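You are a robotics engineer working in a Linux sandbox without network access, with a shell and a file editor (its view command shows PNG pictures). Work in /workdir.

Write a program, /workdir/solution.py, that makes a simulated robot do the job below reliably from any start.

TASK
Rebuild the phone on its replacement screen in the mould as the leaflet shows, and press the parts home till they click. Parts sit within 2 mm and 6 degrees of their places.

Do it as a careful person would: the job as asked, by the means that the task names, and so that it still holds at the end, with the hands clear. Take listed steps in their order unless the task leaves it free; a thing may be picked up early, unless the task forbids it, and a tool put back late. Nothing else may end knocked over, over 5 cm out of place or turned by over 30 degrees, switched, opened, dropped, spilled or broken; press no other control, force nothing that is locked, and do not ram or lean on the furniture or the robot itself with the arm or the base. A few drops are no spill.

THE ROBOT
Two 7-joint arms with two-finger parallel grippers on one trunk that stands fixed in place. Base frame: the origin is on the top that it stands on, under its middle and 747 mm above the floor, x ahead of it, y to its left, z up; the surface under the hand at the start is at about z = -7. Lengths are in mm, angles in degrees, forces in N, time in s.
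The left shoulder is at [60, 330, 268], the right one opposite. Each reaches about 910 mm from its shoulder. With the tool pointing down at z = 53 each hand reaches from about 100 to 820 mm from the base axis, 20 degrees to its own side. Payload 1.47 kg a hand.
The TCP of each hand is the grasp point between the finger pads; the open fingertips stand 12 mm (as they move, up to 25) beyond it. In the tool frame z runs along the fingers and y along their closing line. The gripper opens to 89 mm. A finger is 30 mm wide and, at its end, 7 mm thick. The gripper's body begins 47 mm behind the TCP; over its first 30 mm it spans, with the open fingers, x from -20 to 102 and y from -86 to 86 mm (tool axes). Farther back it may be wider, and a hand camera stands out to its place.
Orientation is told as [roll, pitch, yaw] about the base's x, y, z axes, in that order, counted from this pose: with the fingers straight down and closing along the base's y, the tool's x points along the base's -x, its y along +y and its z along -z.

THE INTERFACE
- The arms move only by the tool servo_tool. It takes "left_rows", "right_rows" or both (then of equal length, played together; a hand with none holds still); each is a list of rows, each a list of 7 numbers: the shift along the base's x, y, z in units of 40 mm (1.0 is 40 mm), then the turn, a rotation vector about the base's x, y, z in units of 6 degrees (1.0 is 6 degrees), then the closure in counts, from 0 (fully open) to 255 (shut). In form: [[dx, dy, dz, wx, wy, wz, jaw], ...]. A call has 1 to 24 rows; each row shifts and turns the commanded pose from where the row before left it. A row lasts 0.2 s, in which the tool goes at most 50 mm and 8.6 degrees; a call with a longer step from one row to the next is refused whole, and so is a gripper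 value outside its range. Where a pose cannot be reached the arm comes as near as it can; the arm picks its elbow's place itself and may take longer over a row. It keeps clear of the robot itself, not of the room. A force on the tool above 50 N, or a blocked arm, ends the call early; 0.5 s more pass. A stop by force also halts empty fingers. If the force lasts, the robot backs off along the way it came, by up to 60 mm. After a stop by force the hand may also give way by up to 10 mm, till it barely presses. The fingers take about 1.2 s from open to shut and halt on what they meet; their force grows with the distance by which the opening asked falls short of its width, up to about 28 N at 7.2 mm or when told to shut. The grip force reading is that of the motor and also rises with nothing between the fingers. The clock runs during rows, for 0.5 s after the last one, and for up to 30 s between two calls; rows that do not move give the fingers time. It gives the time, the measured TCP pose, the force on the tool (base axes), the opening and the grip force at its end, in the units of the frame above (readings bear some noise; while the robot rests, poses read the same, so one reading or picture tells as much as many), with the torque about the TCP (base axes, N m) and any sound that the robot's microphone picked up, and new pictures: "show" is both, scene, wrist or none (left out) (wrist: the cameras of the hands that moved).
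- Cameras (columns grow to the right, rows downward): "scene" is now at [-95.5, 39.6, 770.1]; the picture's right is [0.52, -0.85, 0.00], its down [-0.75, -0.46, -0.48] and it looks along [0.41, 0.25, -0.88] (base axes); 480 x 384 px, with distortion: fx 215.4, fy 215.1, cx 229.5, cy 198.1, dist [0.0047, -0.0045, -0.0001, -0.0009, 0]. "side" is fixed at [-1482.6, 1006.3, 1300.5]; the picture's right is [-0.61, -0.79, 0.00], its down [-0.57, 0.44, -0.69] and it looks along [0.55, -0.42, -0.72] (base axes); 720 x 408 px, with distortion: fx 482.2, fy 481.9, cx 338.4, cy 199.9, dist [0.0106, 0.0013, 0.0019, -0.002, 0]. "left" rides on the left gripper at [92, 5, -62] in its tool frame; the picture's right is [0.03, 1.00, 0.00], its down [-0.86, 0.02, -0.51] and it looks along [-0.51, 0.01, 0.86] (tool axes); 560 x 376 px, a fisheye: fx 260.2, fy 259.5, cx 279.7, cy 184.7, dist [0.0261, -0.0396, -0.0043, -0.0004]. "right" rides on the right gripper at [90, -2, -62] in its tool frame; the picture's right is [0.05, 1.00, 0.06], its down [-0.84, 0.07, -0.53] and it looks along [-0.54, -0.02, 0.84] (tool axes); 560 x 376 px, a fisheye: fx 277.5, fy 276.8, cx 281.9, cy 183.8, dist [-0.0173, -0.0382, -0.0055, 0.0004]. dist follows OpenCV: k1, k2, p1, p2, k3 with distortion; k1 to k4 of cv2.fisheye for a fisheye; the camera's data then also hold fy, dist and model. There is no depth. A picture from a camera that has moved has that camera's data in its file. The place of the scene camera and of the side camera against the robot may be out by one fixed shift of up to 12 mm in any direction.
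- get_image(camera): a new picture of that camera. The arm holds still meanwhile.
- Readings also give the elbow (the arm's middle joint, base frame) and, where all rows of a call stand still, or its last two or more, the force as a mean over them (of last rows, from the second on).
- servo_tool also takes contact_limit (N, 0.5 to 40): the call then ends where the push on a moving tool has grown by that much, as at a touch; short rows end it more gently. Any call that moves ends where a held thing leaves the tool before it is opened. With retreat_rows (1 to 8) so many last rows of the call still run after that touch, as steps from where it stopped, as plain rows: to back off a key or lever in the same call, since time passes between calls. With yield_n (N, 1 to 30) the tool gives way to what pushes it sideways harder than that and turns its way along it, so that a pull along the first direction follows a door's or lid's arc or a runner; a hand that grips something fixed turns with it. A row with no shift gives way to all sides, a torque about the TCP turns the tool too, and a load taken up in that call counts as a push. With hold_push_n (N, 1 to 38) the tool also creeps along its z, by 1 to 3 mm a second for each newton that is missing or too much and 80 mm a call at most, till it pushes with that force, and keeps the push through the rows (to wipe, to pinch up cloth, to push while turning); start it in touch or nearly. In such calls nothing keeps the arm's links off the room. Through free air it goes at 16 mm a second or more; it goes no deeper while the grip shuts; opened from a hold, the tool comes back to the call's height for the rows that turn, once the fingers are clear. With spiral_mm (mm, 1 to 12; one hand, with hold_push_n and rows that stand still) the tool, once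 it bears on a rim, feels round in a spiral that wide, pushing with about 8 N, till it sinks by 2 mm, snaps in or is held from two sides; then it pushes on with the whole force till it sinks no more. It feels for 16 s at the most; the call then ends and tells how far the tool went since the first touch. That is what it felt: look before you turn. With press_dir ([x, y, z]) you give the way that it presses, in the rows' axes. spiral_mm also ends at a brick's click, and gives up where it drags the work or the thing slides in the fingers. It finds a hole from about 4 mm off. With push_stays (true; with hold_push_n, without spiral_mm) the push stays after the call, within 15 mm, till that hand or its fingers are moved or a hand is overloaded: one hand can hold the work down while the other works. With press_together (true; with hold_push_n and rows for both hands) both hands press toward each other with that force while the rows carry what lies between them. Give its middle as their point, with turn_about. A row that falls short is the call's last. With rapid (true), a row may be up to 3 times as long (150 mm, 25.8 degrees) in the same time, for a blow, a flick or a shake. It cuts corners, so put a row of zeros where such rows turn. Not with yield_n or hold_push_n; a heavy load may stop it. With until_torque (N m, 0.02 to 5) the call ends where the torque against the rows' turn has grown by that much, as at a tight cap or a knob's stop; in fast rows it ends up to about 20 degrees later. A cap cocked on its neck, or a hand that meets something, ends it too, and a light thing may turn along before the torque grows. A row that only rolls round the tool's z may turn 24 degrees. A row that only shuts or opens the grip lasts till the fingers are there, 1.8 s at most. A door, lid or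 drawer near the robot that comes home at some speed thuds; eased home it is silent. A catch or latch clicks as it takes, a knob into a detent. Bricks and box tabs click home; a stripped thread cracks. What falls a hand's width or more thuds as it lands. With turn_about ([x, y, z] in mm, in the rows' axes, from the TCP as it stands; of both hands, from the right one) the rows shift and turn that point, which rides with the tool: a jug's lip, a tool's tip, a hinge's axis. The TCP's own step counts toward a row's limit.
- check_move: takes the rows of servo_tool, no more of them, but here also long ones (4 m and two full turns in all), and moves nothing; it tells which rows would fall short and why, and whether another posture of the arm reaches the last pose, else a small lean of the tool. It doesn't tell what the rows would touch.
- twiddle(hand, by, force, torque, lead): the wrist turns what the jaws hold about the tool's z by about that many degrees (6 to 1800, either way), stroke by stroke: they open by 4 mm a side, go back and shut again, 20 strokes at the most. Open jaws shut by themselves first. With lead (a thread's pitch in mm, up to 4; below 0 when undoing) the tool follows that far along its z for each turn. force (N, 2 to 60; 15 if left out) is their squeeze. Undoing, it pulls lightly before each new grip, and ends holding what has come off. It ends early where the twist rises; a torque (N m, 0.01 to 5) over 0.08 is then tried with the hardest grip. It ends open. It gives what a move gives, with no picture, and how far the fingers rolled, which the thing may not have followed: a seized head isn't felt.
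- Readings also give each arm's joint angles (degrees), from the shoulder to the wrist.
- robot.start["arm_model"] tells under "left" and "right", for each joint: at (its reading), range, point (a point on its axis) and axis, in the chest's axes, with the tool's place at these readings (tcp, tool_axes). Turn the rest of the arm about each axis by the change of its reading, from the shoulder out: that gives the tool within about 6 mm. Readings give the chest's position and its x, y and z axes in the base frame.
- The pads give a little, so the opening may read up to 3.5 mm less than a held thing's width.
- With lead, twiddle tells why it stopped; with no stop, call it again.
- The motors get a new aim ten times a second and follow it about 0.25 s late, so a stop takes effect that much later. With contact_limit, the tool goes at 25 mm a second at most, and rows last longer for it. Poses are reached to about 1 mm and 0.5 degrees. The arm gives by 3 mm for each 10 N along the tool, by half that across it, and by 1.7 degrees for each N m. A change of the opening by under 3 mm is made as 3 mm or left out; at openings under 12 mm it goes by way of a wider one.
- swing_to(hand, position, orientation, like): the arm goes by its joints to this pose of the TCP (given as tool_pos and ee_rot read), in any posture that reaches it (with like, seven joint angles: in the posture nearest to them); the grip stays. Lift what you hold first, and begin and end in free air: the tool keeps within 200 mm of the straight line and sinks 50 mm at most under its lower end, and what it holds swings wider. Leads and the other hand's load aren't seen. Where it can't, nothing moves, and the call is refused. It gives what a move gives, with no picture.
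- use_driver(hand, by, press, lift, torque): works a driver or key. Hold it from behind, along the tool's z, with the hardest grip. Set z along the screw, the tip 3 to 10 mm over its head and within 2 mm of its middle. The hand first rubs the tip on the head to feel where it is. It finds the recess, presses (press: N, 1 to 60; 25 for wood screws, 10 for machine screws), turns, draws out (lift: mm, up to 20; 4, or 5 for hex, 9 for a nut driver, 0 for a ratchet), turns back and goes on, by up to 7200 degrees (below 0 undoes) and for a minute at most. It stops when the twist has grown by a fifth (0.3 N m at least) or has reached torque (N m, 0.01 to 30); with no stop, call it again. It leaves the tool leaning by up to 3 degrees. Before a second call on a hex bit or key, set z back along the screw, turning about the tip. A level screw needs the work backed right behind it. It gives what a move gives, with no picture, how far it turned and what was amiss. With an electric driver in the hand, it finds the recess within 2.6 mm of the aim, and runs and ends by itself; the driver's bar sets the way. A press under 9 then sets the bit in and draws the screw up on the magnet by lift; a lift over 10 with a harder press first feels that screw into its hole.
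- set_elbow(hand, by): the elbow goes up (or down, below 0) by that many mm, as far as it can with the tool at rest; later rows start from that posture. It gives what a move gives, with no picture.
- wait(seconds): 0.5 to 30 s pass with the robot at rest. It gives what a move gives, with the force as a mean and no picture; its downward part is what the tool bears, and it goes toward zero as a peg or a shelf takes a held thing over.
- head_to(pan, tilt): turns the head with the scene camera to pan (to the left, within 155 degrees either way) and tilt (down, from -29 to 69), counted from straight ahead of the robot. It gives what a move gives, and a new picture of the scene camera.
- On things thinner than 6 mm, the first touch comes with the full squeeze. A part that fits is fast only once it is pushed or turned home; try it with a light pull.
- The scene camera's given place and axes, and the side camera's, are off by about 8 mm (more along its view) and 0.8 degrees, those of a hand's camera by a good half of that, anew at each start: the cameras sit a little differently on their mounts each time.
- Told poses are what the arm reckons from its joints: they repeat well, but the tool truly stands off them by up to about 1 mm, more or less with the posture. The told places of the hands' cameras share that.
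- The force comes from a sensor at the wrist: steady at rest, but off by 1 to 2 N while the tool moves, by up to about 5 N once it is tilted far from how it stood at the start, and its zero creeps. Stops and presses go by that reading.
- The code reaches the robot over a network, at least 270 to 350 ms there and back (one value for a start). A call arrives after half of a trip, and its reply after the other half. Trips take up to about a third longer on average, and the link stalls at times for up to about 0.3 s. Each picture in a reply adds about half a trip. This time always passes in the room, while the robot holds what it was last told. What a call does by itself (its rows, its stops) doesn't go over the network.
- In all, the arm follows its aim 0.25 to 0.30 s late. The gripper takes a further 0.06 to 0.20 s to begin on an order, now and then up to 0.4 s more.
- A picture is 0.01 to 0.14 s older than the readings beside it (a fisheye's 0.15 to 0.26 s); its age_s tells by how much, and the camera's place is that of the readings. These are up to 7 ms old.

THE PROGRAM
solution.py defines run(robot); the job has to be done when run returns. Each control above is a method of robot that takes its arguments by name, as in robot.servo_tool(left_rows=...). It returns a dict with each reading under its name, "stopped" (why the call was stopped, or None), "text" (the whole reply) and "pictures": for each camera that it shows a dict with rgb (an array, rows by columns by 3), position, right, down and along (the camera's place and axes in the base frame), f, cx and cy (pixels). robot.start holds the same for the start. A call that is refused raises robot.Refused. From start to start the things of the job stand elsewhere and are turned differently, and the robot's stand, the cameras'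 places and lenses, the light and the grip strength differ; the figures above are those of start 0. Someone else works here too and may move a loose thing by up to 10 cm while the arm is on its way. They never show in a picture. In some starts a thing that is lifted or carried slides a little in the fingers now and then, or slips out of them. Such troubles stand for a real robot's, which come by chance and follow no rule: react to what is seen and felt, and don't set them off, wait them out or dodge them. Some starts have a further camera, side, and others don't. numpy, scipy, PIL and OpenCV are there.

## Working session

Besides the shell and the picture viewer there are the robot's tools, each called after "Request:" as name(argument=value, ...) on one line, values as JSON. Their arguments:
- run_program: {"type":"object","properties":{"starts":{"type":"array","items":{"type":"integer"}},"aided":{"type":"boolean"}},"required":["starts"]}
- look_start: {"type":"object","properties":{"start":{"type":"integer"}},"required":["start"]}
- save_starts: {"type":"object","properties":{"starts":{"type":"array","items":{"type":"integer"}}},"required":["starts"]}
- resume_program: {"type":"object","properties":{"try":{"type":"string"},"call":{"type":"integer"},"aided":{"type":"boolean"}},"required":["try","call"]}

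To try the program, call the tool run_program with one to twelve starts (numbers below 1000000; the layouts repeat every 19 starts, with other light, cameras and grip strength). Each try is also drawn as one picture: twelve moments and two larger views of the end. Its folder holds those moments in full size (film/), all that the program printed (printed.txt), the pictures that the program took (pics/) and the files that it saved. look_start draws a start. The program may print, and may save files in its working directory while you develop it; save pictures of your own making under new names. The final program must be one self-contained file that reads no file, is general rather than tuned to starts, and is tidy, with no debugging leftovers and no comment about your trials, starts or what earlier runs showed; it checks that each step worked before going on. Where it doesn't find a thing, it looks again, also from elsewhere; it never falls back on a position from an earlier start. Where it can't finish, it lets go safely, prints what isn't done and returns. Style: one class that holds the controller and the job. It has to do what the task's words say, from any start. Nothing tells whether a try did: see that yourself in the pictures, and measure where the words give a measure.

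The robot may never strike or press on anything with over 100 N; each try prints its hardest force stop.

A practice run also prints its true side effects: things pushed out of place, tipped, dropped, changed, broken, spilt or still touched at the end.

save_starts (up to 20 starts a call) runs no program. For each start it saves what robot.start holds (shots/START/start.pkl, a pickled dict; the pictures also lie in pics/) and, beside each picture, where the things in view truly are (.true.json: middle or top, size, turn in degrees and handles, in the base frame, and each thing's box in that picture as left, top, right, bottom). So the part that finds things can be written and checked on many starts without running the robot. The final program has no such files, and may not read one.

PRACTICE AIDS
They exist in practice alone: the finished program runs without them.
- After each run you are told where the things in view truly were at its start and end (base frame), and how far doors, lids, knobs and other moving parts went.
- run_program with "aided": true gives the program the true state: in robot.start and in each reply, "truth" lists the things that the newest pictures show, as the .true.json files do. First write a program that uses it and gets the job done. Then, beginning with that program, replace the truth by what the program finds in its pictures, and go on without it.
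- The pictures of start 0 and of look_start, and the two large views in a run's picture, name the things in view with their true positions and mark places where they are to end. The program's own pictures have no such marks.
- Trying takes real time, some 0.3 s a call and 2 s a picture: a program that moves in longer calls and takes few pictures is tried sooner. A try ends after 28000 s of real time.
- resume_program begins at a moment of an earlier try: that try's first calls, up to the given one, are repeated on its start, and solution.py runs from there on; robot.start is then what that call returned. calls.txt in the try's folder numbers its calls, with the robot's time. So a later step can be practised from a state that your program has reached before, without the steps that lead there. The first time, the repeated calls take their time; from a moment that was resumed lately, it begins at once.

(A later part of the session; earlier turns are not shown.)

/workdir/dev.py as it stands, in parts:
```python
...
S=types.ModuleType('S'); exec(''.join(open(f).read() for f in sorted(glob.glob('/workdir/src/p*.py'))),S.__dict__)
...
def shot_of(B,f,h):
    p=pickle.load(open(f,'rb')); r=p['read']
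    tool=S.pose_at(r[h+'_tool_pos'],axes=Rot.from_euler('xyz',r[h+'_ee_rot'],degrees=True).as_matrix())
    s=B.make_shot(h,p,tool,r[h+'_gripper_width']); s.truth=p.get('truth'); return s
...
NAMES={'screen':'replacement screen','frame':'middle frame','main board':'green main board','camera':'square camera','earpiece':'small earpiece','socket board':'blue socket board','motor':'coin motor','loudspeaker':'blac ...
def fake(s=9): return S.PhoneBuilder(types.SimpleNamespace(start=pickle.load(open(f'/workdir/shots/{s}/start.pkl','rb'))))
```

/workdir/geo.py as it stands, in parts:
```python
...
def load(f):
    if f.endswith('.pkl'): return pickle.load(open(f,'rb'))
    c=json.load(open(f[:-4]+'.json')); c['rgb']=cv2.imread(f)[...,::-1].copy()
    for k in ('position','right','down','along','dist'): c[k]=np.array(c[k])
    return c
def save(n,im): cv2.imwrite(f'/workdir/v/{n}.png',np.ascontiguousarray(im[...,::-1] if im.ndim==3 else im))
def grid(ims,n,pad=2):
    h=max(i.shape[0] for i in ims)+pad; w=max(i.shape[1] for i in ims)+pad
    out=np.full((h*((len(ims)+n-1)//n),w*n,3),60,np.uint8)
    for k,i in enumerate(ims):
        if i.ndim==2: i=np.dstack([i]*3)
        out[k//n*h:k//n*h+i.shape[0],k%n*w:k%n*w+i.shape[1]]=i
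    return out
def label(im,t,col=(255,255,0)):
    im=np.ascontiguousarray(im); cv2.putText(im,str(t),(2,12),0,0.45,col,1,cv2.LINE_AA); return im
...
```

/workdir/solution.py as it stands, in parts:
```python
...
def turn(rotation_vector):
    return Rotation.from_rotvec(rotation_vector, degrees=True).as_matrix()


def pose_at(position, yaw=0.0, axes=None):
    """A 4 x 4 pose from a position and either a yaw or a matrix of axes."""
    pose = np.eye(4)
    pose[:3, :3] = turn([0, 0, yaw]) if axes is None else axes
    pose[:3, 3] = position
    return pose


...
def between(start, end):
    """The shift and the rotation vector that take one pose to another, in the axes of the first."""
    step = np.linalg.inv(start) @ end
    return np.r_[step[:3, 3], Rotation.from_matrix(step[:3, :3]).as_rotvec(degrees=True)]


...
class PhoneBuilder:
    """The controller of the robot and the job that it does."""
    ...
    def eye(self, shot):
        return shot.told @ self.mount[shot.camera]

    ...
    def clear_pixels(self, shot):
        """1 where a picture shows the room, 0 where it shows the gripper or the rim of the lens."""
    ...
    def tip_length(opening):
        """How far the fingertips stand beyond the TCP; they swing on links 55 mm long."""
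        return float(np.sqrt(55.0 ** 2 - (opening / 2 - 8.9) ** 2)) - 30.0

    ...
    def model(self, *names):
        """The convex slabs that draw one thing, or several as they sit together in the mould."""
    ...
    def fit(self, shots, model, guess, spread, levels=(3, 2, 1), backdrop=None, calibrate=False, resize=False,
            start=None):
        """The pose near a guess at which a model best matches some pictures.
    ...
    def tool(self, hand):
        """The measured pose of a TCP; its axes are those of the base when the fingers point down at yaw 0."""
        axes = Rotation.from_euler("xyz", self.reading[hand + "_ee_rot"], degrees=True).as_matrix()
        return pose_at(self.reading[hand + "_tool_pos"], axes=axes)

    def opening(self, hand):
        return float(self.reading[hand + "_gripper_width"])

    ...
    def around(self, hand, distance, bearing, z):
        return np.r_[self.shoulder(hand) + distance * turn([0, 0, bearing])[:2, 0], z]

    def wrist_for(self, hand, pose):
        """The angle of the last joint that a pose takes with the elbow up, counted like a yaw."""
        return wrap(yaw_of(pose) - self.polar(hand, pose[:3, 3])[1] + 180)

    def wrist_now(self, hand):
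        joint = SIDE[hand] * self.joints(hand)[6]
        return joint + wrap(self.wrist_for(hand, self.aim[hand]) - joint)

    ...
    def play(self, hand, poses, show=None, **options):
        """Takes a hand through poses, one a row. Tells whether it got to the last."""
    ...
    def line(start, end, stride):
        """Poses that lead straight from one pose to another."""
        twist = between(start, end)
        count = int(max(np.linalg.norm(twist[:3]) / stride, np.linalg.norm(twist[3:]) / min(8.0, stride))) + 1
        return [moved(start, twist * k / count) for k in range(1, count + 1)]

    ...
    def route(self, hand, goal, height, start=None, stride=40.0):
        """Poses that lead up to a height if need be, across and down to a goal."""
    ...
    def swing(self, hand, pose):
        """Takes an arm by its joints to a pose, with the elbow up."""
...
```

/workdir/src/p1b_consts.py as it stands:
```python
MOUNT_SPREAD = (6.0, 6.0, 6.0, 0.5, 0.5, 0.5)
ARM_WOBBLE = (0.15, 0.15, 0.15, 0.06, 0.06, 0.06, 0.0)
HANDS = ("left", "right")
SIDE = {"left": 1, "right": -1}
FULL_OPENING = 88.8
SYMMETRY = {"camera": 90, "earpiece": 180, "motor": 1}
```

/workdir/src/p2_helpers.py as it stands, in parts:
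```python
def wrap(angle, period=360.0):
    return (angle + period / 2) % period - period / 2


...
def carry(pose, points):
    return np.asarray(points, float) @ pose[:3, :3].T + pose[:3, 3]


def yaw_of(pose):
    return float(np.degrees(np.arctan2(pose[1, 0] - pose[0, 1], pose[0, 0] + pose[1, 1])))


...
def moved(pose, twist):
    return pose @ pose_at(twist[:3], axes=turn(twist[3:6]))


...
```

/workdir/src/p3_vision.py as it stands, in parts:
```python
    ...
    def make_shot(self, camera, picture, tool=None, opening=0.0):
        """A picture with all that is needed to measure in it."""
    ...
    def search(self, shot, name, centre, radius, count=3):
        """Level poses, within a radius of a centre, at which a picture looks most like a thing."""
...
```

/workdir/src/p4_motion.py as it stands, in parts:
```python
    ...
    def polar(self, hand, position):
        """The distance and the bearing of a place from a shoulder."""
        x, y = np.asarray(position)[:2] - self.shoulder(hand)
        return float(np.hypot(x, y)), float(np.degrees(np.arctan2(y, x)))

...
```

```bash
cd /workdir && cat geo.py && python3 -c "
from dev import *
import json
for s in (0,9,5):
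    st=pickle.load(open(f'shots/{s}/start.pkl','rb'))
    print(s,st.keys())
    import glob
    for f in glob.glob(f'shots/{s}/pics/*scene.true.json'):
        t=json.load(open(f)); print(type(t)); 
        for x in (t if isinstance(t,list) else t.get('things')): print(x)
    break
"; ls runs; ls v | head -80
```

```text
import numpy as np, cv2, pickle, json
def project(c,P):
    P=np.asarray(P,float); d=P-np.asarray(c['position'])
    x=d@np.asarray(c['right']); y=d@np.asarray(c['down']); z=d@np.asarray(c['along']); k=c['dist']
    if c['model']=='fisheye':
        r=np.hypot(x,y)+1e-12; t=np.arctan2(r,z); t2=t*t
        td=t*(1+t2*(k[0]+t2*(k[1]+t2*(k[2]+t2*k[3]))))
        td=np.where(t<1.25,td,9)
        u,v=td*x/r,td*y/r
    else:
        z=np.maximum(z,1e-3); a,b=x/z,y/z; r2=np.minimum(a*a+b*b,4)
        g=1+r2*(k[0]+r2*(k[1]+r2*k[4]))
        u=a*g+2*k[2]*a*b+k[3]*(r2+2*a*a); v=b*g+k[2]*(r2+2*b*b)+2*k[3]*a*b
    return np.stack([c['f']*u+c['cx'],c['fy']*v+c['cy']],-1)
def plane(c,o,ex,ey,w,h,res):
    """picture of a plane, ex to the right, ey up; centre o"""
    nx,ny=int(round(w/res)),int(round(h/res))
    a=(np.arange(nx)-(nx-1)/2)*res; b=-(np.arange(ny)-(ny-1)/2)*res
    P=np.asarray(o,float)+a[None,:,None]*np.asarray(ex,float)+b[:,None,None]*np.asarray(ey,float)
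    uv=project(c,P).astype(np.float32)
    return cv2.remap(c['rgb'],uv[...,0],uv[...,1],cv2.INTER_CUBIC)
def ortho(c,o,yaw,w,h,res):
    a=np.radians(yaw); return plane(c,o,[np.cos(a),np.sin(a),0],[-np.sin(a),np.cos(a),0],w,h,res)
def load(f):
    if f.endswith('.pkl'): return pickle.load(open(f,'rb'))
    c=json.load(open(f[:-4]+'.json')); c['rgb']=cv2.imread(f)[...,::-1].copy()
    for k in ('position','right','down','along','dist'): c[k]=np.array(c[k])
    return c
def save(n,im): cv2.imwrite(f'/workdir/v/{n}.png',np.ascontiguousarray(im[...,::-1] if im.ndim==3 else im))
def grid(ims,n,pad=2):
    h=max(i.shape[0] for i in ims)+pad; w=max(i.shape[1] for i in ims)+pad
    out=np.full((h*((len(ims)+n-1)//n),w*n,3),60,np.uint8)
    for k,i in enumerate(ims):
        if i.ndim==2: i=np.dstack([i]*3)
        out[k//n*h:k//n*h+i.shape[0],k%n*w:k%n*w+i.shape[1]]=i
    return out
def label(im,t,col=(255,255,0)):
    im=np.ascontiguousarray(im); cv2.putText(im,str(t),(2,12),0,0.45,col,1,cv2.LINE_AA); return im
def ticks(im,res,step=10):
    im=np.ascontiguousarray(im); h,w=im.shape[:2]
    for k in range(-60,61):
        x=int(round((w-1)/2+k*step/res)); y=int(round((h-1)/2-k*step/res))
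        if 0<=x<w: cv2.line(im,(x,h-1),(x,h-8),(0,255,255),1); cv2.putText(im,str(k*step),(x-10,h-10),0,0.35,(0,255,255),1)
        if 0<=y<h: cv2.line(im,(0,y),(8,y),(0,255,255),1); cv2.putText(im,str(k*step),(10,y+4),0,0.35,(0,255,255),1)
        for j in range(-60,61):
            y=int(round((h-1)/2-j*step/res))
            if 0<=x<w and 0<=y<h: im[y:y+2,x:x+2]=(0,255,255)
    return im
0 dict_keys(['stopped', 'text', 'clock', 'left_tool_pos', 'left_ee_rot', 'left_force', 'left_ft_torque', 'left_gripper_width', 'left_finger_force', 'left_joint angles', 'left_elbow', 'right_tool_pos', 'right_ee_rot', 'right_force', 'right_ft_torque', 'right_gripper_width', 'right_finger_force', 'right_joint angles', 'right_elbow', 'chest position', 'chest axes', 'head pan, tilt', 'pictures', 'arm_model'])
<class 'dict'>
{'name': 'replacement screen', 'centre': [263.0, 535.0, 10.0], 'size': [119.0, 57.0, 2.0], 'yaw': 166.0, 'tilt': 0, 'foot_top_z': [9.0, 11.0]}
{'name': 'small earpiece', 'centre': [193.0, -14.0, 10.0], 'size': [7.0, 13.0, 3.0], 'yaw': 91.0, 'tilt': 0, 'foot_top_z': [9.0, 12.0]}
{'name': 'coin motor', 'centre': [295.0, -57.0, 10.0], 'size': [10.0, 10.0, 3.0], 'yaw': 88.0, 'tilt': 0, 'foot_top_z': [9.0, 12.0]}
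{'name': 'middle frame', 'centre': [248.0, 445.0, 10.0], 'size': [119.0, 57.0, 3.0], 'yaw': 145.0, 'tilt': 0, 'foot_top_z': [9.0, 12.0]}
{'name': 'green main board', 'centre': [267.0, 38.0, 10.0], 'size': [31.0, 51.0, 2.0], 'yaw': -52.0, 'tilt': 0, 'foot_top_z': [9.0, 11.0], 'box': [271, 218, 282, 230]}
{'name': 'square camera', 'centre': [214.0, -66.0, 11.0], 'size': [11.0, 11.0, 5.0], 'yaw': -93.0, 'tilt': 0, 'foot_top_z': [9.0, 14.0]}
{'name': 'blue socket board', 'centre': [174.0, 45.0, 10.0], 'size': [17.0, 35.0, 2.0], 'yaw': 126.0, 'tilt': 0, 'foot_top_z': [9.0, 11.0], 'box': [261, 238, 267, 247]}
{'name': 'black loudspeaker', 'centre': [159.0, 108.0, 10.0], 'size': [17.0, 33.0, 3.0], 'yaw': 101.0, 'tilt': 0, 'foot_top_z': [9.0, 11.0], 'box': [244, 233, 251, 242]}
{'name': 'flat battery', 'centre': [241.0, 114.0, 11.0], 'size': [58.0, 46.0, 4.0], 'yaw': -73.0, 'tilt': 0, 'foot_top_z': [9.0, 13.0], 'box': [247, 213, 264, 226]}
{'name': 'steel shield', 'centre': [283.0, -13.0, 9.0], 'size': [18.0, 50.0, 2.0], 'yaw': -84.0, 'tilt': 0, 'foot_top_z': [9.0, 10.0], 'box': [286, 221, 295, 233]}
{'name': 'blue rear cover', 'centre': [280.0, 618.0, 7.0], 'size': [119.0, 57.0, 4.0], 'yaw': -17.0, 'tilt': 0, 'foot_top_z': [5.0, 10.0], 'box': [161, 150, 176, 156]}
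{'name': 'shell rest', 'centre': [262.0, 531.0, 1.0], 'size': [267.0, 146.0, 16.0], 'yaw': -102.0, 'tilt': 0, 'foot_top_z': [-7.0, 9.0], 'box': [159, 147, 184, 159]}
{'name': 'leaflet', 'centre': [536.0, 251.0, 117.0], 'size': [392.0, 180.0, 248.0], 'yaw': -73.0, 'tilt': 0, 'foot_top_z': [-7.0, 241.0], 'box': [214, 96, 311, 181]}
{'name': 'component rest', 'centre': [225.0, 29.0, 1.0], 'size': [248.0, 161.0, 16.0], 'yaw': -73.0, 'tilt': 0, 'foot_top_z': [-7.0, 9.0], 'box': [237, 209, 308, 264]}
{'name': 'battery carton', 'centre': [594.0, 679.0, 88.0], 'size': [144.0, 94.0, 38.0], 'yaw': -103.0, 'tilt': 0, 'foot_top_z': [69.0, 107.0], 'box': [192, 91, 206, 116]}
{'name': 'battery carton', 'centre': [596.0, 688.0, 50.0], 'size': [144.0, 94.0, 38.0], 'yaw': -109.0, 'tilt': 0, 'foot_top_z': [31.0, 69.0], 'box': [191, 107, 206, 120]}
002_start9
003_start9
004_start9
005_start9
007_start9
008_start9
009_start11
009_start13
009_start8
a.png
b.png
c.png
```

View /workdir/start0/pics/000_scene.png

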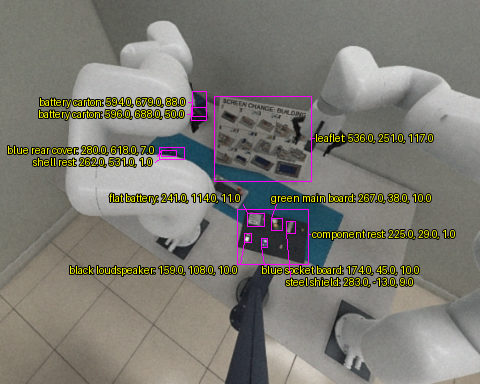

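```bash
cd /workdir && cat leafs.py | head -20; python3 -c "
from dev import *
import json,glob
def truth(s):
    T={}
    for f in glob.glob(f'shots/{s}/pics/*.true.json'):
        for x in json.load(open(f))['things']: T[x['name']]=x
    return T
B=fake(9)
for n,x in truth(9).items(): print(n,x['centre'],x['size'],x['yaw'],x['foot_top_z'],[tuple(np.round(B.polar(h,x['centre']))) for h in S.HANDS])
print(B.robot.start['text'][:1500])
print(json.load(open(glob.glob('shots/9/pics/*.true.json')[0])).keys())
" | sed 's/np.float64//g'; cat t1.py
```

```text
from dev import *
def truth(s):
    T={}
    for f in glob.glob(f'shots/{s}/pics/*.true.json'):
        for t in json.load(open(f))['things']: T[t['name']]=t
    return T
if __name__=='__main__':
  ims=[]
  for s in sorted(map(int,os.listdir('shots')),key=lambda s:(s%19,s)):
    T=truth(s); t=T['leaflet']; d=pickle.load(open(f'shots/{s}/start.pkl','rb'))
    if s%19 in(9,4): print(s,[(T[n]['centre'],T[n]['yaw'],T[n]['size'][0]) for n in ('middle frame','flat battery','leaflet')])
    assert all(x['tilt']==0 for x in T.values())
    a=np.radians(t['yaw']); ex=np.array([np.cos(a),np.sin(a),0]); n=np.array([-ex[1],ex[0],0]); W,D,H=t['size']
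    up=n*D/2+[0,0,H]; L=np.linalg.norm(up)
    im=plane(d['pictures']['scene'],np.array(t['centre'])-n*D/4,ex,up/L,W*1.08,L*1.1,W/290).astype(float)
    ims.append(label(np.clip(im/np.percentile(im,90,axis=(0,1))*230,0,255).astype(np.uint8),s,(255,0,0)))
  save('a',grid(ims[:30],6))
replacement screen [357.0, 187.0, 11.0] [118.0, 56.0, 2.0] 38.0 [10.0, 12.0] [((330.0), (-26.0)), ((596.0), (60.0))]
small earpiece [220.0, -326.0, 12.0] [7.0, 13.0, 3.0] -82.0 [10.0, 13.0] [((675.0), (-76.0)), ((160.0), (1.0))]
coin motor [217.0, -382.0, 12.0] [10.0, 10.0, 3.0] -84.0 [10.0, 13.0] [((729.0), (-78.0)), ((165.0), (-18.0))]
middle frame [310.0, 268.0, 12.0] [118.0, 56.0, 3.0] -134.0 [10.0, 14.0] [((258.0), (-14.0)), ((648.0), (67.0))]
green main board [313.0, -304.0, 11.0] [31.0, 50.0, 2.0] -95.0 [10.0, 12.0] [((683.0), (-68.0)), ((254.0), (6.0))]
square camera [304.0, -399.0, 13.0] [10.0, 10.0, 5.0] -93.0 [10.0, 15.0] [((769.0), (-71.0)), ((254.0), (-16.0))]
blue socket board [222.0, -269.0, 11.0] [17.0, 34.0, 2.0] 85.0 [10.0, 12.0] [((621.0), (-75.0)), ((173.0), (21.0))]
black loudspeaker [228.0, -203.0, 12.0] [17.0, 32.0, 3.0] -89.0 [10.0, 13.0] [((559.0), (-73.0)), ((211.0), (37.0))]
flat battery [319.0, -217.0, 12.0] [57.0, 46.0, 4.0] 86.0 [10.0, 14.0] [((605.0), (-65.0)), ((283.0), (24.0))]
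steel shield [309.0, -351.0, 11.0] [18.0, 49.0, 2.0] -94.0 [10.0, 12.0] [((725.0), (-70.0)), ((250.0), (-5.0))]
blue rear cover [248.0, 343.0, 9.0] [118.0, 56.0, 4.0] 34.0 [7.0, 11.0] [((188.0), (4.0)), ((699.0), (74.0))]
leaflet [544.0, -41.0, 128.0] [419.0, 192.0, 265.0] -90.0 [-4.0, 260.0] [((610.0), (-37.0)), ((564.0), (31.0))]
clock: 0.0
left_tool_pos: [528.7, -4.9, 282.3]
left_ee_rot: [0.0, 0.1, 0.0]
left_force: [0.0, 0.0, 0.0]
left_ft_torque: [0.0, 0.0, 0.0]
left_gripper_width: 88.8
left_finger_force: 0.1
left_joint angles: [17.7, 21.2, 22.6, 82.1, -8.1, 78.3, -139.4]
left_elbow: [198.1, 265.0, 524.0]
right_tool_pos: [254.4, -680.4, 329.9]
right_ee_rot: [0.0, 0.0, 0.1]
right_force: [0.0, 0.0, 0.0]
right_ft_torque: [0.0, 0.0, 0.0]
right_gripper_width: 88.8
right_finger_force: 0.1
right_joint angles: [-60.7, -15.2, -0.3, 116.0, 0.0, 79.3, 119.0]
right_elbow: [47.0, -307.0, 564.9]
chest position: [0.0, -0.0, 268.1]
chest axes: [[1.0, 0.0003, 0.0], [-0.0003, 1.0, 0.0], [0.0, 0.0, 1.0]]
head pan, tilt: [2.7, 62.4]
dict_keys(['time_s', 'things'])
from dev import *
ims=[]
for h in ('left','right'):
  for idx in (range(12),range(16),(1,2,3,4,8,10),(0,1,2,10,11)):
    B=S.PhoneBuilder(None)
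    sh=[shot_of(B,f'runs/004_start9/{h}{i}.pkl',h) for i in idx]
    t=time.time()
    r=B.fit(sh,B.model('mould'),S.pose_at([286,-3,15],-89),[9,9,9,.01,.01,9],levels=(8,4,2),calibrate=True,resize=True)
    for s in sh: s.clear=B.clear_pixels(s)
    r=B.fit(sh,B.model('mould'),r.pose,[9,9,9,.1,.1,9],levels=(1,),calibrate=True,resize=True)
    print(h,len(sh),pp(r.pose),S.between(np.eye(4),B.mount[h]),round(B.scale,4),round(r.likeness,2),round(time.time()-t,1))
  ims+=[viz(m,1.3) for m in r.matches[1:2]]
save('a',grid(ims,1))
```

```bash
cd /workdir && cat > lay.py <<'E'
from leafs import *
for s in range(19):
    T=truth(s); B=fake(s); o=[]
    for k,n in NAMES.items():
        if n in T:
            r=[B.polar(h,T[n]['centre'])[0] for h in S.HANDS]; o.append('%3d/%3d'%tuple(r))
        else: o.append('   -   ')
    sh=B.make_shot('scene',B.robot.start['pictures']['scene'])
    c=B.search(sh,'mould',np.array([280,0,15.]),520,1)[0].pose
    print('%2d'%s,'M(%4d,%4d,%4d)'%(c[0,3],c[1,3],S.yaw_of(c)),'%3d/%3d |'%tuple(B.polar(h,c[:3,3])[0] for h in S.HANDS),' '.join(o),T['middle frame']['size'][0] if 'middle frame' in T else '')
print(list(NAMES))
E
python3 lay.py
```

```text
 0 M( 276, 287, -90) 220/654 | 288/888 220/797 357/422 424/305 368/342 306/391 452/360 243/449 281/479 409/387 362/973 119.0
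 1 M( 259, -92, -52) 467/309 | 236/453 331/383 741/366 855/425 775/303 640/245 839/345 704/268 644/341 800/391 153/513 118.0
 2 M( 257,-137, -90) 507/275 | 711/241 803/268 260/514 365/579 350/513 348/447 285/614 365/376 275/421 265/564 892/322 120.0
 3 M( 296, 173,-135) 283/556 | 402/278 465/196 443/773 328/721 368/773 468/889 390/682 415/828 511/857 414/725 354/372 123.0
 4 M( 251, -19, -82) 398/365 | 234/528 236/617 679/263 759/225 705/193 640/170 769/301 589/174 586/255 716/274 265/709 122.0
 5 M( 318, 268, -90) 265/651 | 269/801 325/896 429/344 508/242    -    291/440    -    332/375 371/444 469/292 380/975 119.0
 6 M( 284, 266, -97) 233/636 | 495/278 407/340 323/915 198/817    -    370/1010 253/812 313/948 400/1009 289/869 321/419 123.0
 7 M( 294, 171, -97) 283/554 | 197/726 283/829 505/295 586/229 485/227 430/284 542/173 369/348 430/378 539/266 369/920 118.0
 8 M( 203, 302, -90) 145/648 | 316/945 246/861 349/398 431/321 336/344 220/463 393/288 280/400 282/478 389/361 394/1030 116.0
 9 M( 295, -15, -90) 417/392 | 329/596 257/648 682/254 768/253 675/160 620/173 729/165 558/210 605/282 725/249 188/698 118.0
10 M( 280, -30, -90) 422/371 | 183/592 238/498 699/229 738/132 682/132 625/163 792/222 571/206 632/266 750/218 166/679 118.0
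11 M( 207, 306, -90) 149/653 | 231/810 283/890 344/394 420/294 309/368 251/441 365/304 210/501 292/489 380/349 355/982 121.0
12 M( 272,  45, -90) 354/431 | 173/619 222/530 677/241 699/126 647/145 543/234 761/223 590/185 608/284 712/220 164/718 122.0
13 M( 172, 245, -90) 141/586 | 204/739 232/832 420/393 506/327 413/320 301/425 467/276 353/372 348/462 465/358 288/919 122.0
14 M( 302, -82, -82) 478/346 | 321/581 236/617 741/275 842/301 739/187 605/199 802/215 675/181 653/285 788/280 169/670 118.0
15 M( 345,   0, -90) 436/436 | 234/656 259/578 711/271 791/252 674/184 622/221 726/166 567/277 644/326 743/255 238/747 119.0
16 M( 314,  38, -90) 387/447 | 283/640 298/727 653/243 757/252 662/151 524/212 725/162 599/170 561/278 708/239 342/818 120.0
17 M( 245, 291, -90) 189/648 | 259/814 323/904 471/401 500/277 444/327 330/442    -    382/384 395/470 510/363 394/992 123.0
18 M( 260,  22, -90) 366/406 | 595/171 492/234 125/630 117/723 208/689 229/627 207/744 265/571 187/544 112/668 698/170 121.0
['screen', 'frame', 'main board', 'camera', 'earpiece', 'socket board', 'motor', 'loudspeaker', 'battery', 'shield', 'cover']
```

```bash
cd /workdir && cat >> src/p1b_consts.py <<'E'
SEATS = {
    "mould": (0, 0, 0), "screen": (0, 0, 0), "frame": (0, 0, 2.1), "main board": (40.2, 0, 3.3),
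    "camera": (50.4, 16.4, 3.3), "earpiece": (51.7, 0, 3.3), "socket board": (-47.5, 5.8, 3.3),
    "motor": (-46.8, -20, 3.3), "loudspeaker": (-47.5, 5.8, 5.4), "battery": (-6.8, 0, 3.3),
    "shield": (33.9, 0, 5.5), "cover": (0, 0, 4.5),
}
E
cat > x0.py <<'E'


import re,pickle
np.set_printoptions(precision=2,suppress=True,linewidth=200)
NAMES={'screen':'replacement screen','frame':'middle frame','main board':'green main board','camera':'square camera','earpiece':'small earpiece','socket board':'blue socket board','motor':'coin motor','loudspeaker':'black loudspeaker','battery':'flat battery','shield':'steel shield','cover':'blue rear cover'}
def pp(P): return np.r_[P[:3,3],Rotation.from_matrix(P[:3,:3]).as_euler('xyz',degrees=True)]
def keep(B,h,name):
    p=dict(B.reading['pictures'][h]); p['truth']=B.reading.get('truth'); p['read']={k:v for k,v in B.reading.items() if k not in('pictures','truth','arm_model')}
    pickle.dump(p,open(f'{name}.pkl','wb'))
TR={}
def truth(B):
    for t in B.reading.get('truth') or []: TR[t['name']]=t
def look(B,h,g,name,height=0):
    B.play(h,B.route(h,g,height)+[g]*4,show='wrist'); keep(B,h,name); truth(B)
    return B.make_shot(h,B.reading['pictures'][h],B.tool(h),B.opening(h))
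def jaws(B,h,w):
    B.jaw[h]=int(round(255*(1-w/88.8))); B.play(h,[B.aim[h]]*2)
def go(B,h,r,az,z,w,**k):
    g=pose_at(B.around(h,r,az,z),az+w+180); return B.play(h,B.route(h,g,z)+[g]*2,**k)
def up(P,dz):
    Q=P.copy(); Q[2,3]+=dz; return Q
E
cat > e7.py <<'E'
def run(robot):
    B=PhoneBuilder(robot); truth(B)
    for h in HANDS:
        r,az=B.polar(h,B.aim[h][:3,3])
        go(B,h,320,az,370,float(np.clip(B.wrist_now(h),-100,100))); B.swing(h,B.aim[h])
        go(B,h,320,SIDE[h]*20,300,0)
    M=pose_at([257,-137,15],-90)
    for h in HANDS:
        az=B.polar(h,M[:3,3])[1]; shots=[]
        for i,(w,u,z) in enumerate(((-140,10,110),(-90,10,60),(-30,20,130),(30,10,60),(90,20,110),(140,10,60))):
            yaw=az+w+180; shots.append(look(B,h,pose_at(M[:3,3]+turn([0,0,yaw])@[u,0,z],yaw),f'cal_{h}{i}'))
        r=B.fit(shots,B.model('mould'),M,[15,15,9,.01,.01,9],levels=(8,4,2),calibrate=True,resize=True)
        for s in shots: s.clear=B.clear_pixels(s)
        r=B.fit(shots,B.model('mould'),r.pose,[9,9,9,.01,.01,9],levels=(1,),calibrate=True,resize=True); M=r.pose
        jaws(B,h,20); g=pose_at(M[:3,3]+[0,0,45],yaw_of(M)+180*(abs(B.wrist_for(h,M))>90))
        B.play(h,B.route(h,g,0)+[g]*2); B.play(h,B.line(g,up(g,-40),2),contact_limit=2)
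        z=B.tool(h)[2,3]-B.tip_length(B.opening(h)); dz=z-M[2,3]; M[2,3]=z
        B.mount[h][:3,3]+=shots[0].told[:3,:3].T@[0,0,dz]
        print('CAL',h,list(pp(M).round(3)),list(between(np.eye(4),B.mount[h]).round(3)),B.scale,r.likeness,dz)
        go(B,h,320,SIDE[h]*20,200,0); jaws(B,h,88.8)
E
cat > build.sh <<'E'
#!/bin/bash
# build.sh [experiment.py]  -> solution.py
cd /workdir; if [ -n "$1" ]; then cat src/p*.py x0.py $1 > solution.py; else cat src/p*.py > solution.py; fi; python3 -m py_compile solution.py
E
./build.sh e7.py
```

```text
(no output)
```

Request:
run_program(starts=[2], aided=true)

```text
start 2: the program ran to its end; ended at 117 s after 31 calls; force stops 0; side effects: none; picture: runs/010_start2/film.png
truly, at the start (base frame, mm): replacement screen middle [301.0, -339.0, 12.0], turned -173.0 degrees; small earpiece middle [330.0, 107.0, 13.0], turned 45.0 degrees; coin motor middle [325.0, 224.0, 13.0], turned 41.0 degrees; middle frame middle [308.0, -434.0, 12.0], turned -173.0 degrees; green main board middle [247.0, 149.0, 12.0], turned 36.0 degrees; square camera middle [380.0, 153.0, 14.0], turned -117.0 degrees; blue socket board middle [280.0, 60.0, 12.0], turned 19.0 degrees; black loudspeaker middle [229.0, 6.0, 13.0], turned 71.0 degrees; flat battery middle [170.0, 77.0, 14.0], turned 47.0 degrees; steel shield middle [284.0, 188.0, 12.0], turned 33.0 degrees; blue rear cover middle [317.0, -525.0, 9.0], turned -176.0 degrees; battery carton middle [583.0, 223.0, 90.0], turned -98.0 degrees; battery carton middle [584.0, 232.0, 52.0], turned -104.0 degrees; shell rest middle [307.0, -429.0, 3.0], turned 95.0 degrees; battery carton middle [583.0, 223.0, 15.0], turned -97.0 degrees; leaflet middle [599.0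, -155.0, 123.0], turned -90.0 degrees
truly, at the end (base frame, mm): replacement screen middle [301.0, -339.0, 12.0], turned -173.0 degrees; middle frame middle [308.0, -434.0, 12.0], turned -173.0 degrees; green main board middle [247.0, 149.0, 12.0], turned 36.0 degrees; square camera middle [380.0, 153.0, 14.0], turned -117.0 degrees; blue socket board middle [280.0, 60.0, 12.0], turned 19.0 degrees; black loudspeaker middle [229.0, 6.0, 13.0], turned 71.0 degrees; flat battery middle [170.0, 77.0, 14.0], turned 47.0 degrees; steel shield middle [284.0, 188.0, 12.0], turned 33.0 degrees; blue rear cover middle [317.0, -525.0, 9.0], turned -176.0 degrees; shell rest middle [307.0, -429.0, 3.0], turned 95.0 degrees; battery carton middle [583.0, 223.0, 90.0], turned -98.0 degrees; battery carton middle [584.0, 232.0, 52.0], turned -104.0 degrees; battery carton middle [583.0, 223.0, 15.0], turned -97.0 degrees; leaflet middle [599.0, -155.0, 123.0], turned -90.0 degrees; component rest middle [271.0, 113.0, 4.0], turned 45.0 degrees
     | 63.6 stopped in row 15 (left hand): touch
CAL left [np.float64(256.445), np.float64(-139.958), np.float64(17.311), np.float64(-0.0), np.float64(-0.001), np.float64(-90.622)] [np.float64(0.125), np.float64(1.213), np.float64(6.752), np.float64(0.494), np.float64(-0.565), np.float64(-0.396)] 0.9559446531696926 0.029022835227966302 -4.605741085552342
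     | 107.5 stopped in row 12 (right hand): touch
CAL right [np.float64(256.785), np.float64(-140.657), np.float64(17.317), np.float64(-0.0), np.float64(-0.001), np.float64(-91.764)] [np.float64(-2.558), np.float64(-2.279), np.float64(-1.315), np.float64(0.549), np.float64(0.166), np.float64(0.114)] 0.9899450807001103 0.032823466657982366 0.3006477315516598
```

```bash
cd /workdir && cat > t3.py <<'E'
from dev import *
B=fake(2)
sh=[shot_of(B,f'runs/010_start2/cal_{h}{i}.pkl',h) for h in S.HANDS for i in (0,2,4)]
save('a',grid([s.rgb.astype(np.uint8) for s in sh],3))
for s in sh: print(pp(s.tool))
E
python3 t3.py
```

```text
[ 265.9 -141.9  124.6   -0.2   -0.2  -27.3]
[ 259.2 -117.1  144.9   -0.2    0.    82.8]
[ 237.9 -144.6  125.     0.1   -0.1 -157.5]
[ 257.7 -130.4  126.3   -0.1    0.1   84.1]
[ 237.7 -145.2  147.     0.     0.1 -166.1]
[ 271.5 -154.   127.6   -0.1   -0.2  -45.9]
```

View /workdir/v/a.png

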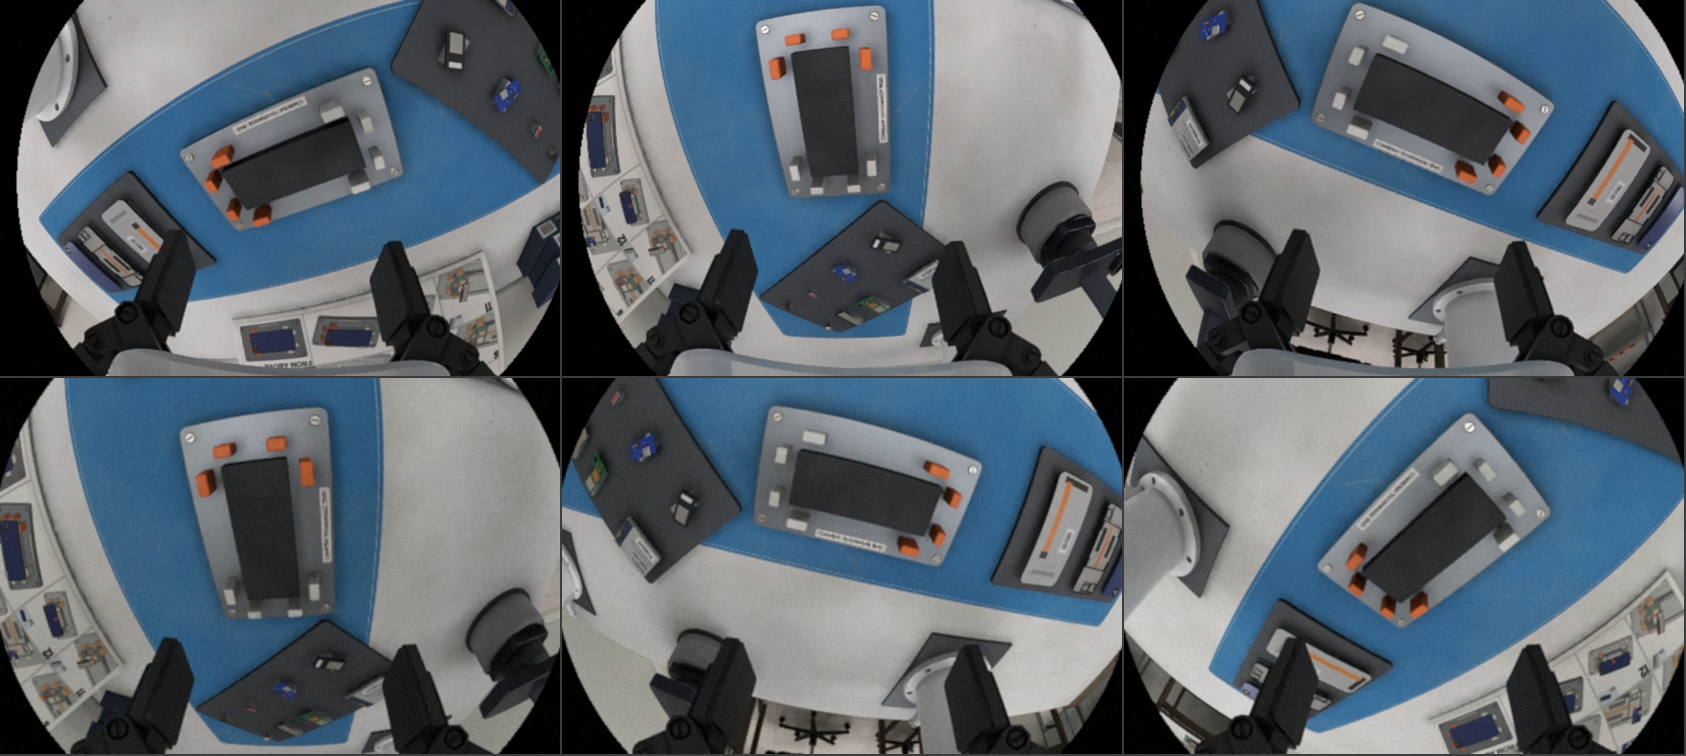

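```bash
cd /workdir && cat > t3.py <<'E'
from dev import *
B=fake(2)
for h in S.HANDS:
    sh=[shot_of(B,f'runs/010_start2/cal_{h}{i}.pkl',h) for i in range(6)]
    P=[]
    for s in sh:
        c=B.search(s,'mould',np.array([257,-137,17.3]),40,1)[0]
        f=B.fit([s],B.model('mould'),c.pose,[20,20,10,.01,.01,10],levels=(6,3)); P.append(f.pose)
        print(pp(c.pose),round(c.score,2),pp(f.pose),round(f.likeness,2))
    M=S.pose_at(np.mean([p[:3,3] for p in P],0),S.yaw_of(P[0]))
    r=B.fit(sh,B.model('mould'),M,[15,15,9,.01,.01,9],levels=(8,4,2),calibrate=True,resize=True)
    M=r.pose; dz=17.315-M[2,3]; M[2,3]+=dz; B.mount[h][:3,3]+=sh[0].told[:3,:3].T@[0,0,dz]
    for s in sh: s.clear=B.clear_pixels(s)
    r=B.fit(sh,B.model('mould'),M,[9,9,.01,.01,.01,9],levels=(1,),calibrate=True,resize=True); M=r.pose
    print('CAL',h,pp(M).round(3).tolist(),S.between(np.eye(4),B.mount[h]).round(3).tolist(),B.scale,r.likeness,dz)
E
python3 t3.py
```

```text
[ 272.33 -144.66   17.3     0.      0.    -90.  ] 0.77 [ 277.67 -147.11   16.49    0.     -0.    -88.86] 0.9
[ 272.33 -144.66   17.3     0.      0.    -90.  ] 0.68 [ 278.93 -144.68   16.43    0.     -0.    -89.13] 0.82
[ 279.99 -140.83   17.3     0.      0.    -90.  ] 0.75 [ 279.89 -141.5    14.31    0.     -0.    -89.01] 0.87
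[ 279.99 -140.83   17.3     0.      0.    -90.  ] 0.72 [ 276.31 -141.29   15.04    0.      0.    -89.52] 0.86
[ 276.16 -140.83   17.3     0.      0.    -90.  ] 0.77 [ 273.66 -142.89   14.77   -0.     -0.    -89.43] 0.87
[ 276.16 -140.83   17.3     0.      0.    -90.  ] 0.68 [ 274.48 -145.46   15.34   -0.     -0.    -89.2 ] 0.87
CAL left [276.737, -144.034, 17.315, 0.001, -0.006, -89.413] [0.244, -0.573, -1.718, 0.186, 0.555, 0.525] 0.996131004412898 0.8091866118433977 1.5091574172670654
[ 279.9  -140.82   17.3     0.      0.    -90.  ] 0.75 [ 278.35 -143.34   21.28    0.     -0.    -88.66] 0.87
[ 276.08 -140.82   17.3     0.      0.    -90.  ] 0.73 [ 277.36 -141.97   21.72    0.     -0.    -89.2 ] 0.85
[ 276.08 -140.82   17.3     0.      0.    -90.  ] 0.8 [ 275.2  -142.     21.35   -0.     -0.    -89.27] 0.87
[ 272.27 -140.82   17.3     0.      0.    -90.  ] 0.71 [ 273.97 -143.56   21.61    0.     -0.    -88.89] 0.88
[ 272.27 -144.63   17.3     0.      0.    -90.  ] 0.79 [ 274.92 -145.98   22.14   -0.     -0.    -88.76] 0.88
[ 272.27 -140.82   17.3     0.      0.    -90.  ] 0.65 [ 276.41 -146.01   22.8     0.     -0.    -88.89] 0.84
CAL right [276.133, -143.883, 17.315, 0.001, -0.006, -88.95] [2.131, -3.56, 4.135, -0.145, 0.099, 0.088] 0.995752034756501 0.794103672226972 -4.6373594187783205
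```

```bash
cd /workdir && cat > x1.py <<'E'
CAL={'left':([276.737, -144.034, 17.315,-89.413],[0.244, -0.573, -1.718, 0.186, 0.555, 0.525]),'right':([276.133, -143.883, 17.315,-88.95],[2.131, -3.56, 4.135, -0.145, 0.099, 0.088])}
GUESS={'screen':(301,-339,-173),'earpiece':(330,107,45),'motor':(325,224,41),'frame':(308,-434,-173),'main board':(247,149,36),'camera':(380,153,-117),'socket board':(280,60,19),'loudspeaker':(229,6,71),'battery':(170,77,47),'shield':(284,188,33),'cover':(317,-525,-176)}
def setup(robot):
    B=PhoneBuilder(robot); B.scale=.996; B.M={}
    for h in HANDS:
        B.mount[h]=moved(np.eye(4),np.array(CAL[h][1])); B.M[h]=pose_at(CAL[h][0][:3],CAL[h][0][3]); B.jaw[h]=int(round(255*(1-B.opening(h)/88.8)))
        B.aim[h]=B.tool(h)
    return B
def rel(B,h,n):
    t=TR.get(NAMES[n]); 
    return (carry(np.linalg.inv(B.M[h]),t['centre']).round(1).tolist(),round(wrap(t['yaw']-yaw_of(B.M[h]))),t['tilt'],(np.array(t['foot_top_z'])-17.3).round(1).tolist()) if t else None
def pick(B,h,n,gyaw,off,lift=0.0):
    """gyaw: tool yaw in the part's frame; off: TCP in the part's frame; lift: tips above the part's bottom"""
    tag=n.replace(' ','_'); x,y,yaw=GUESS[n]; P=pose_at([x,y,8 if n=='cover' else 11],yaw); m=B.model(n); seat=B.M[h]@pose_at(np.multiply(SEATS[n],B.scale))
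    gyaw=min((gyaw,gyaw+180),key=lambda g:max(abs(B.wrist_for(h,p@pose_at([0,0,0],g))) for p in (P,seat)))
    loc=m.corners*B.scale@turn([0,0,gyaw]); width=np.ptp(loc[:,1]); jaws(B,h,88.8)
    w=B.wrist_for(h,P@pose_at([0,0,0],gyaw)); d=-np.sign(w)
    shots=[look(B,h,P@pose_at([0,0,z],gyaw+dy)@pose_at([u,0,0]),f'{tag}_v{i}',80) for i,(dy,u,z) in enumerate(((170*d,20,55),(85*d,50,55),(0,20,55)))]
    r=B.fit(shots,m,P,[3,3,3,.01,.01,3]); print(n,'found',pp(r.pose),round(r.likeness,2),r.doubt[:3],'guess',pp(P)); P=r.pose
    G=pose_at([*off,lift+B.tip_length(width)],gyaw); g=P@G
    jaws(B,h,max(width+12,16)); B.play(h,B.line(B.aim[h],up(g,6),15)+[up(g,6)]*2)
    B.play(h,B.line(B.aim[h],g,1.5)+[g]*2,contact_limit=3); print(' down',between(g,B.tool(h)))
    B.jaw[h]=255; B.play(h,[g]*6,show='wrist'); keep(B,h,tag+'_grip'); print(' grip',round(width,1),B.opening(h),B.reading[h+'_finger_force'],B.reading[h+'_force'],between(g,B.tool(h)))
    G=np.linalg.inv(P)@B.tool(h)
    s=look(B,h,up(g,25),tag+'_held'); r=B.fit([s],m,B.tool(h)@np.linalg.inv(G),[2,2,.01,.01,.01,2],levels=(2,1))
    print(' held',between(B.tool(h)@np.linalg.inv(G),r.pose),round(r.likeness,2),r.visible,B.opening(h))
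    G=np.linalg.inv(r.pose)@B.tool(h); print(' G',pp(G).round(2).tolist())
    return G
def place(B,h,n,G,stop=-2,err=(0,0,0)):
    tag=n.replace(' ','_'); seat=B.M[h]@pose_at(np.multiply(SEATS[n],B.scale))@pose_at([*err[:2],0],err[2]); g=seat@G; g=pose_at(g[:3,3],yaw_of(g))
    look(B,h,up(g,10),tag+'_above',80); print(' above',between(up(g,10),B.tool(h)),B.opening(h))
    B.play(h,B.line(B.aim[h],up(g,stop),1.0)+[up(g,stop)]*2,contact_limit=2,show='wrist'); keep(B,h,tag+'_down'); print(' down',between(g,B.tool(h)),B.reading[h+'_force'])
    jaws(B,h,max(B.opening(h)+7,13)); look(B,h,up(g,20),tag+'_left'); print(' left',rel(B,h,n))
def view(B,h,n,tag,below):
    seat=B.M[h]@pose_at(np.multiply(SEATS[n],B.scale)); az=B.polar(h,seat[:3,3])[1]; jaws(B,h,88.8); d=np.sign(B.wrist_now(h))
    shots=[look(B,h,pose_at(seat[:3,3]+[0,0,50],az+180+w)@pose_at([u,0,0]),f'{tag}_s{i}') for i,(w,u) in enumerate(((90*d,25),(0,50),(-90*d,25)))]
    r=B.fit(shots,B.model(n),seat,[2,2,2,3,3,3],levels=(2,1),backdrop=(B.model('mould',*below),B.M[h])); print(' sits',between(seat,r.pose),round(r.likeness,2),rel(B,h,n))
def press(B,h,n,yaw,off,force=20,width=0):
    seat=B.M[h]@pose_at(np.multiply(SEATS[n],B.scale)); g=min((seat@pose_at([*off,36],a) for a in (yaw,yaw+180)),key=lambda p:abs(B.wrist_for(h,p)))
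    jaws(B,h,width); B.play(h,B.route(h,g,0)+[g]*3); B.play(h,B.line(g,up(g,-16),1.0),contact_limit=2)
    print(' touch z',round(B.tool(h)[2,3]-17.315,2),B.opening(h)); t=B.tool(h)
    B.play(h,[B.aim[h]]*10,hold_push_n=force); print(' pressed',between(t,B.tool(h)),B.reading[h+'_force'],B.reading[h+'_ft_torque'],[k for k in B.reading if not k.startswith(('left','right'))])
    B.aim[h]=B.tool(h); B.play(h,B.line(B.aim[h],up(g,10),10)+[up(g,10)]*3); print(' back',between(up(g,10),B.tool(h)))
E
cat > e8.py <<'E'
def run(robot):
    B=setup(robot); h='right'
    G=pick(B,h,'screen',0,(0,0),0.0); place(B,h,'screen',G); view(B,h,'screen','screen',())
    G=pick(B,h,'frame',0,(0,0),0.3); place(B,h,'frame',G); view(B,h,'frame','frame',('screen',))
    press(B,h,'frame',0,(-6,0)); view(B,h,'frame','frame2',('screen',))
E
cat x1.py e8.py > e.py; ./build.sh e.py; tail -3 runs/010_start2/calls.txt | cut -c1-200
```

```text
29 113.2 s servo_tool
30 114.3 s servo_tool
31 116.6 s servo_tool
```

Request:
resume_program(try="010_start2", call=31, aided=true)

```text
start 2: the program ran to its end; ended at 256 s after 44 calls; force stops 0; side effects: none; picture: runs/011_start2/film.png
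truly, at the start (base frame, mm): replacement screen middle [301.0, -339.0, 12.0], turned -173.0 degrees; small earpiece middle [330.0, 107.0, 13.0], turned 45.0 degrees; coin motor middle [325.0, 224.0, 13.0], turned 41.0 degrees; middle frame middle [308.0, -434.0, 12.0], turned -173.0 degrees; green main board middle [247.0, 149.0, 12.0], turned 36.0 degrees; square camera middle [380.0, 153.0, 14.0], turned -117.0 degrees; blue socket board middle [280.0, 60.0, 12.0], turned 19.0 degrees; black loudspeaker middle [229.0, 6.0, 13.0], turned 71.0 degrees; flat battery middle [170.0, 77.0, 14.0], turned 47.0 degrees; steel shield middle [284.0, 188.0, 12.0], turned 33.0 degrees; blue rear cover middle [317.0, -525.0, 9.0], turned -176.0 degrees; battery carton middle [583.0, 223.0, 90.0], turned -98.0 degrees; battery carton middle [584.0, 232.0, 52.0], turned -104.0 degrees; shell rest middle [307.0, -429.0, 3.0], turned 95.0 degrees; battery carton middle [583.0, 223.0, 15.0], turned -97.0 degrees; leaflet middle [599.0, -155.0, 123.0], turned -90.0 degrees
truly, at the end (base frame, mm): replacement screen middle [276.0, -144.0, 18.0], turned -89.0 degrees; small earpiece middle [330.0, 107.0, 13.0], turned 45.0 degrees; coin motor middle [325.0, 224.0, 13.0], turned 41.0 degrees; middle frame middle [276.0, -144.0, 22.0], turned -89.0 degrees; green main board middle [247.0, 149.0, 12.0], turned 36.0 degrees; square camera middle [380.0, 153.0, 14.0], turned -117.0 degrees; blue socket board middle [280.0, 60.0, 12.0], turned 19.0 degrees; black loudspeaker middle [229.0, 6.0, 13.0], turned 71.0 degrees; flat battery middle [170.0, 77.0, 14.0], turned 47.0 degrees; steel shield middle [284.0, 188.0, 12.0], turned 33.0 degrees; blue rear cover middle [317.0,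 -525.0, 9.0], turned -176.0 degrees; component rest middle [271.0, 113.0, 4.0], turned 45.0 degrees; shell rest middle [307.0, -429.0, 3.0], turned 95.0 degrees; battery carton middle [583.0, 223.0, 90.0], turned -98.0 degrees; leaflet middle [599.0, -155.0, 123.0], turned -90.0 degrees; battery carton middle [584.0, 232.0, 52.0], turned -104.0 degrees
screen found [ 300.56 -338.97   10.46   -0.      0.   -172.67] 0.84 [0.09 0.09 0.1 ] guess [ 301. -339.   11.    0.    0. -173.]
 down [ 0.49  0.17 -0.3   0.    0.1  -0.43]
 grip 56.8 56.8 26.9 [-0.1, 0.2, 0.5] [ 0.49  0.17 -0.1   0.    0.1  -0.43]
 held [-0.03  0.38 -0.    0.   -0.   -0.13] 0.81 0.984517514705658 56.8
 G [0.52, -0.21, 21.34, 0.0, 0.1, -0.3]
 above [-0.32 -0.93  0.44  0.1   0.5  -0.35] 56.8
     | 153.7 stopped in row 8 (right hand): touch
 down [-0.6   0.17  5.44  0.1   0.5  -0.25] [0.7, 0.5, 0.1]
 left ([0.1, -0.1, 0.7], 0, 0, [-0.3, 1.7])
 sits [ 0.5  -0.06  0.07 -0.04 -0.12  0.07] 0.81 ([0.1, -0.1, 0.7], 0, 0, [-0.3, 1.7])
frame found [ 307.96 -434.24   10.2     0.      0.   -173.  ] 0.86 [0.09 0.09 0.1 ] guess [ 308. -434.   11.    0.    0. -173.]
 down [ 0.36  0.82 -0.34 -0.1  -0.3  -0.  ]
 grip 56.8 56.8 27.2 [-0.3, 0.1, 0.7] [ 0.26  0.83 -0.14 -0.1  -0.3  -0.  ]
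 held [ 0.1   0.91  0.    0.   -0.    0.22] 0.82 0.9827999472618103 56.8
 G [0.16, -0.08, 21.6, -0.1, -0.3, -0.22]
 above [ 0.65 -0.67  0.1  -0.1  -0.1  -0.13] 56.8
     | 207.5 stopped in row 10 (right hand): touch
 down [ 0.25 -0.36  2.9  -0.   -0.1  -0.13] [0.5, 0.1, 0.1]
 left ([0.1, -0.1, 4.7], 0, 0, [3.7, 6.7])
 sits [ 0.48 -0.33  1.24  0.29 -0.09  0.09] 0.85 ([0.1, -0.1, 4.7], 0, 0, [3.7, 6.7])
     | 237.0 stopped in row 13 (right hand): touch
 touch z 29.08 0.0
 pressed [-0.68  0.81 -0.5   0.1   0.   -0.  ] [-5.0, -4.5, 19.8] [-0.1, 0.13, -0.01] ['stopped', 'text', 'clock', 'chest position', 'chest axes', 'head pan, tilt', 'truth', 'pictures']
 back [ 0.3  -0.73 -7.51  0.   -0.1   0.15]
 sits [ 0.07 -0.37  1.14  0.21 -0.12  0.11] 0.83 ([0.1, -0.1, 4.7], 0, 0, [3.7, 6.7])
```

```bash
cd /workdir && cat > sh.py <<'E'
from dev import *
# sh.py run ncol zoom names...   crop around the middle
run,n,z=sys.argv[1],int(sys.argv[2]),float(sys.argv[3])
d=glob.glob(f'runs/{run}*')[0]
ims=[]
for k in sys.argv[4:]:
    im=load(f'{d}/{k}.pkl')['rgb'][60:330,110:450]
    im=np.clip(255*(im/255.)**0.7,0,255).astype(np.uint8)
    ims.append(label(cv2.resize(im,None,fx=z,fy=z,interpolation=cv2.INTER_CUBIC),k))
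save('a',grid(ims,n))
E
python3 sh.py 011 3 1.6 screen_held screen_above screen_down frame_above frame_down frame2_s0
```

```text
(no output)
```

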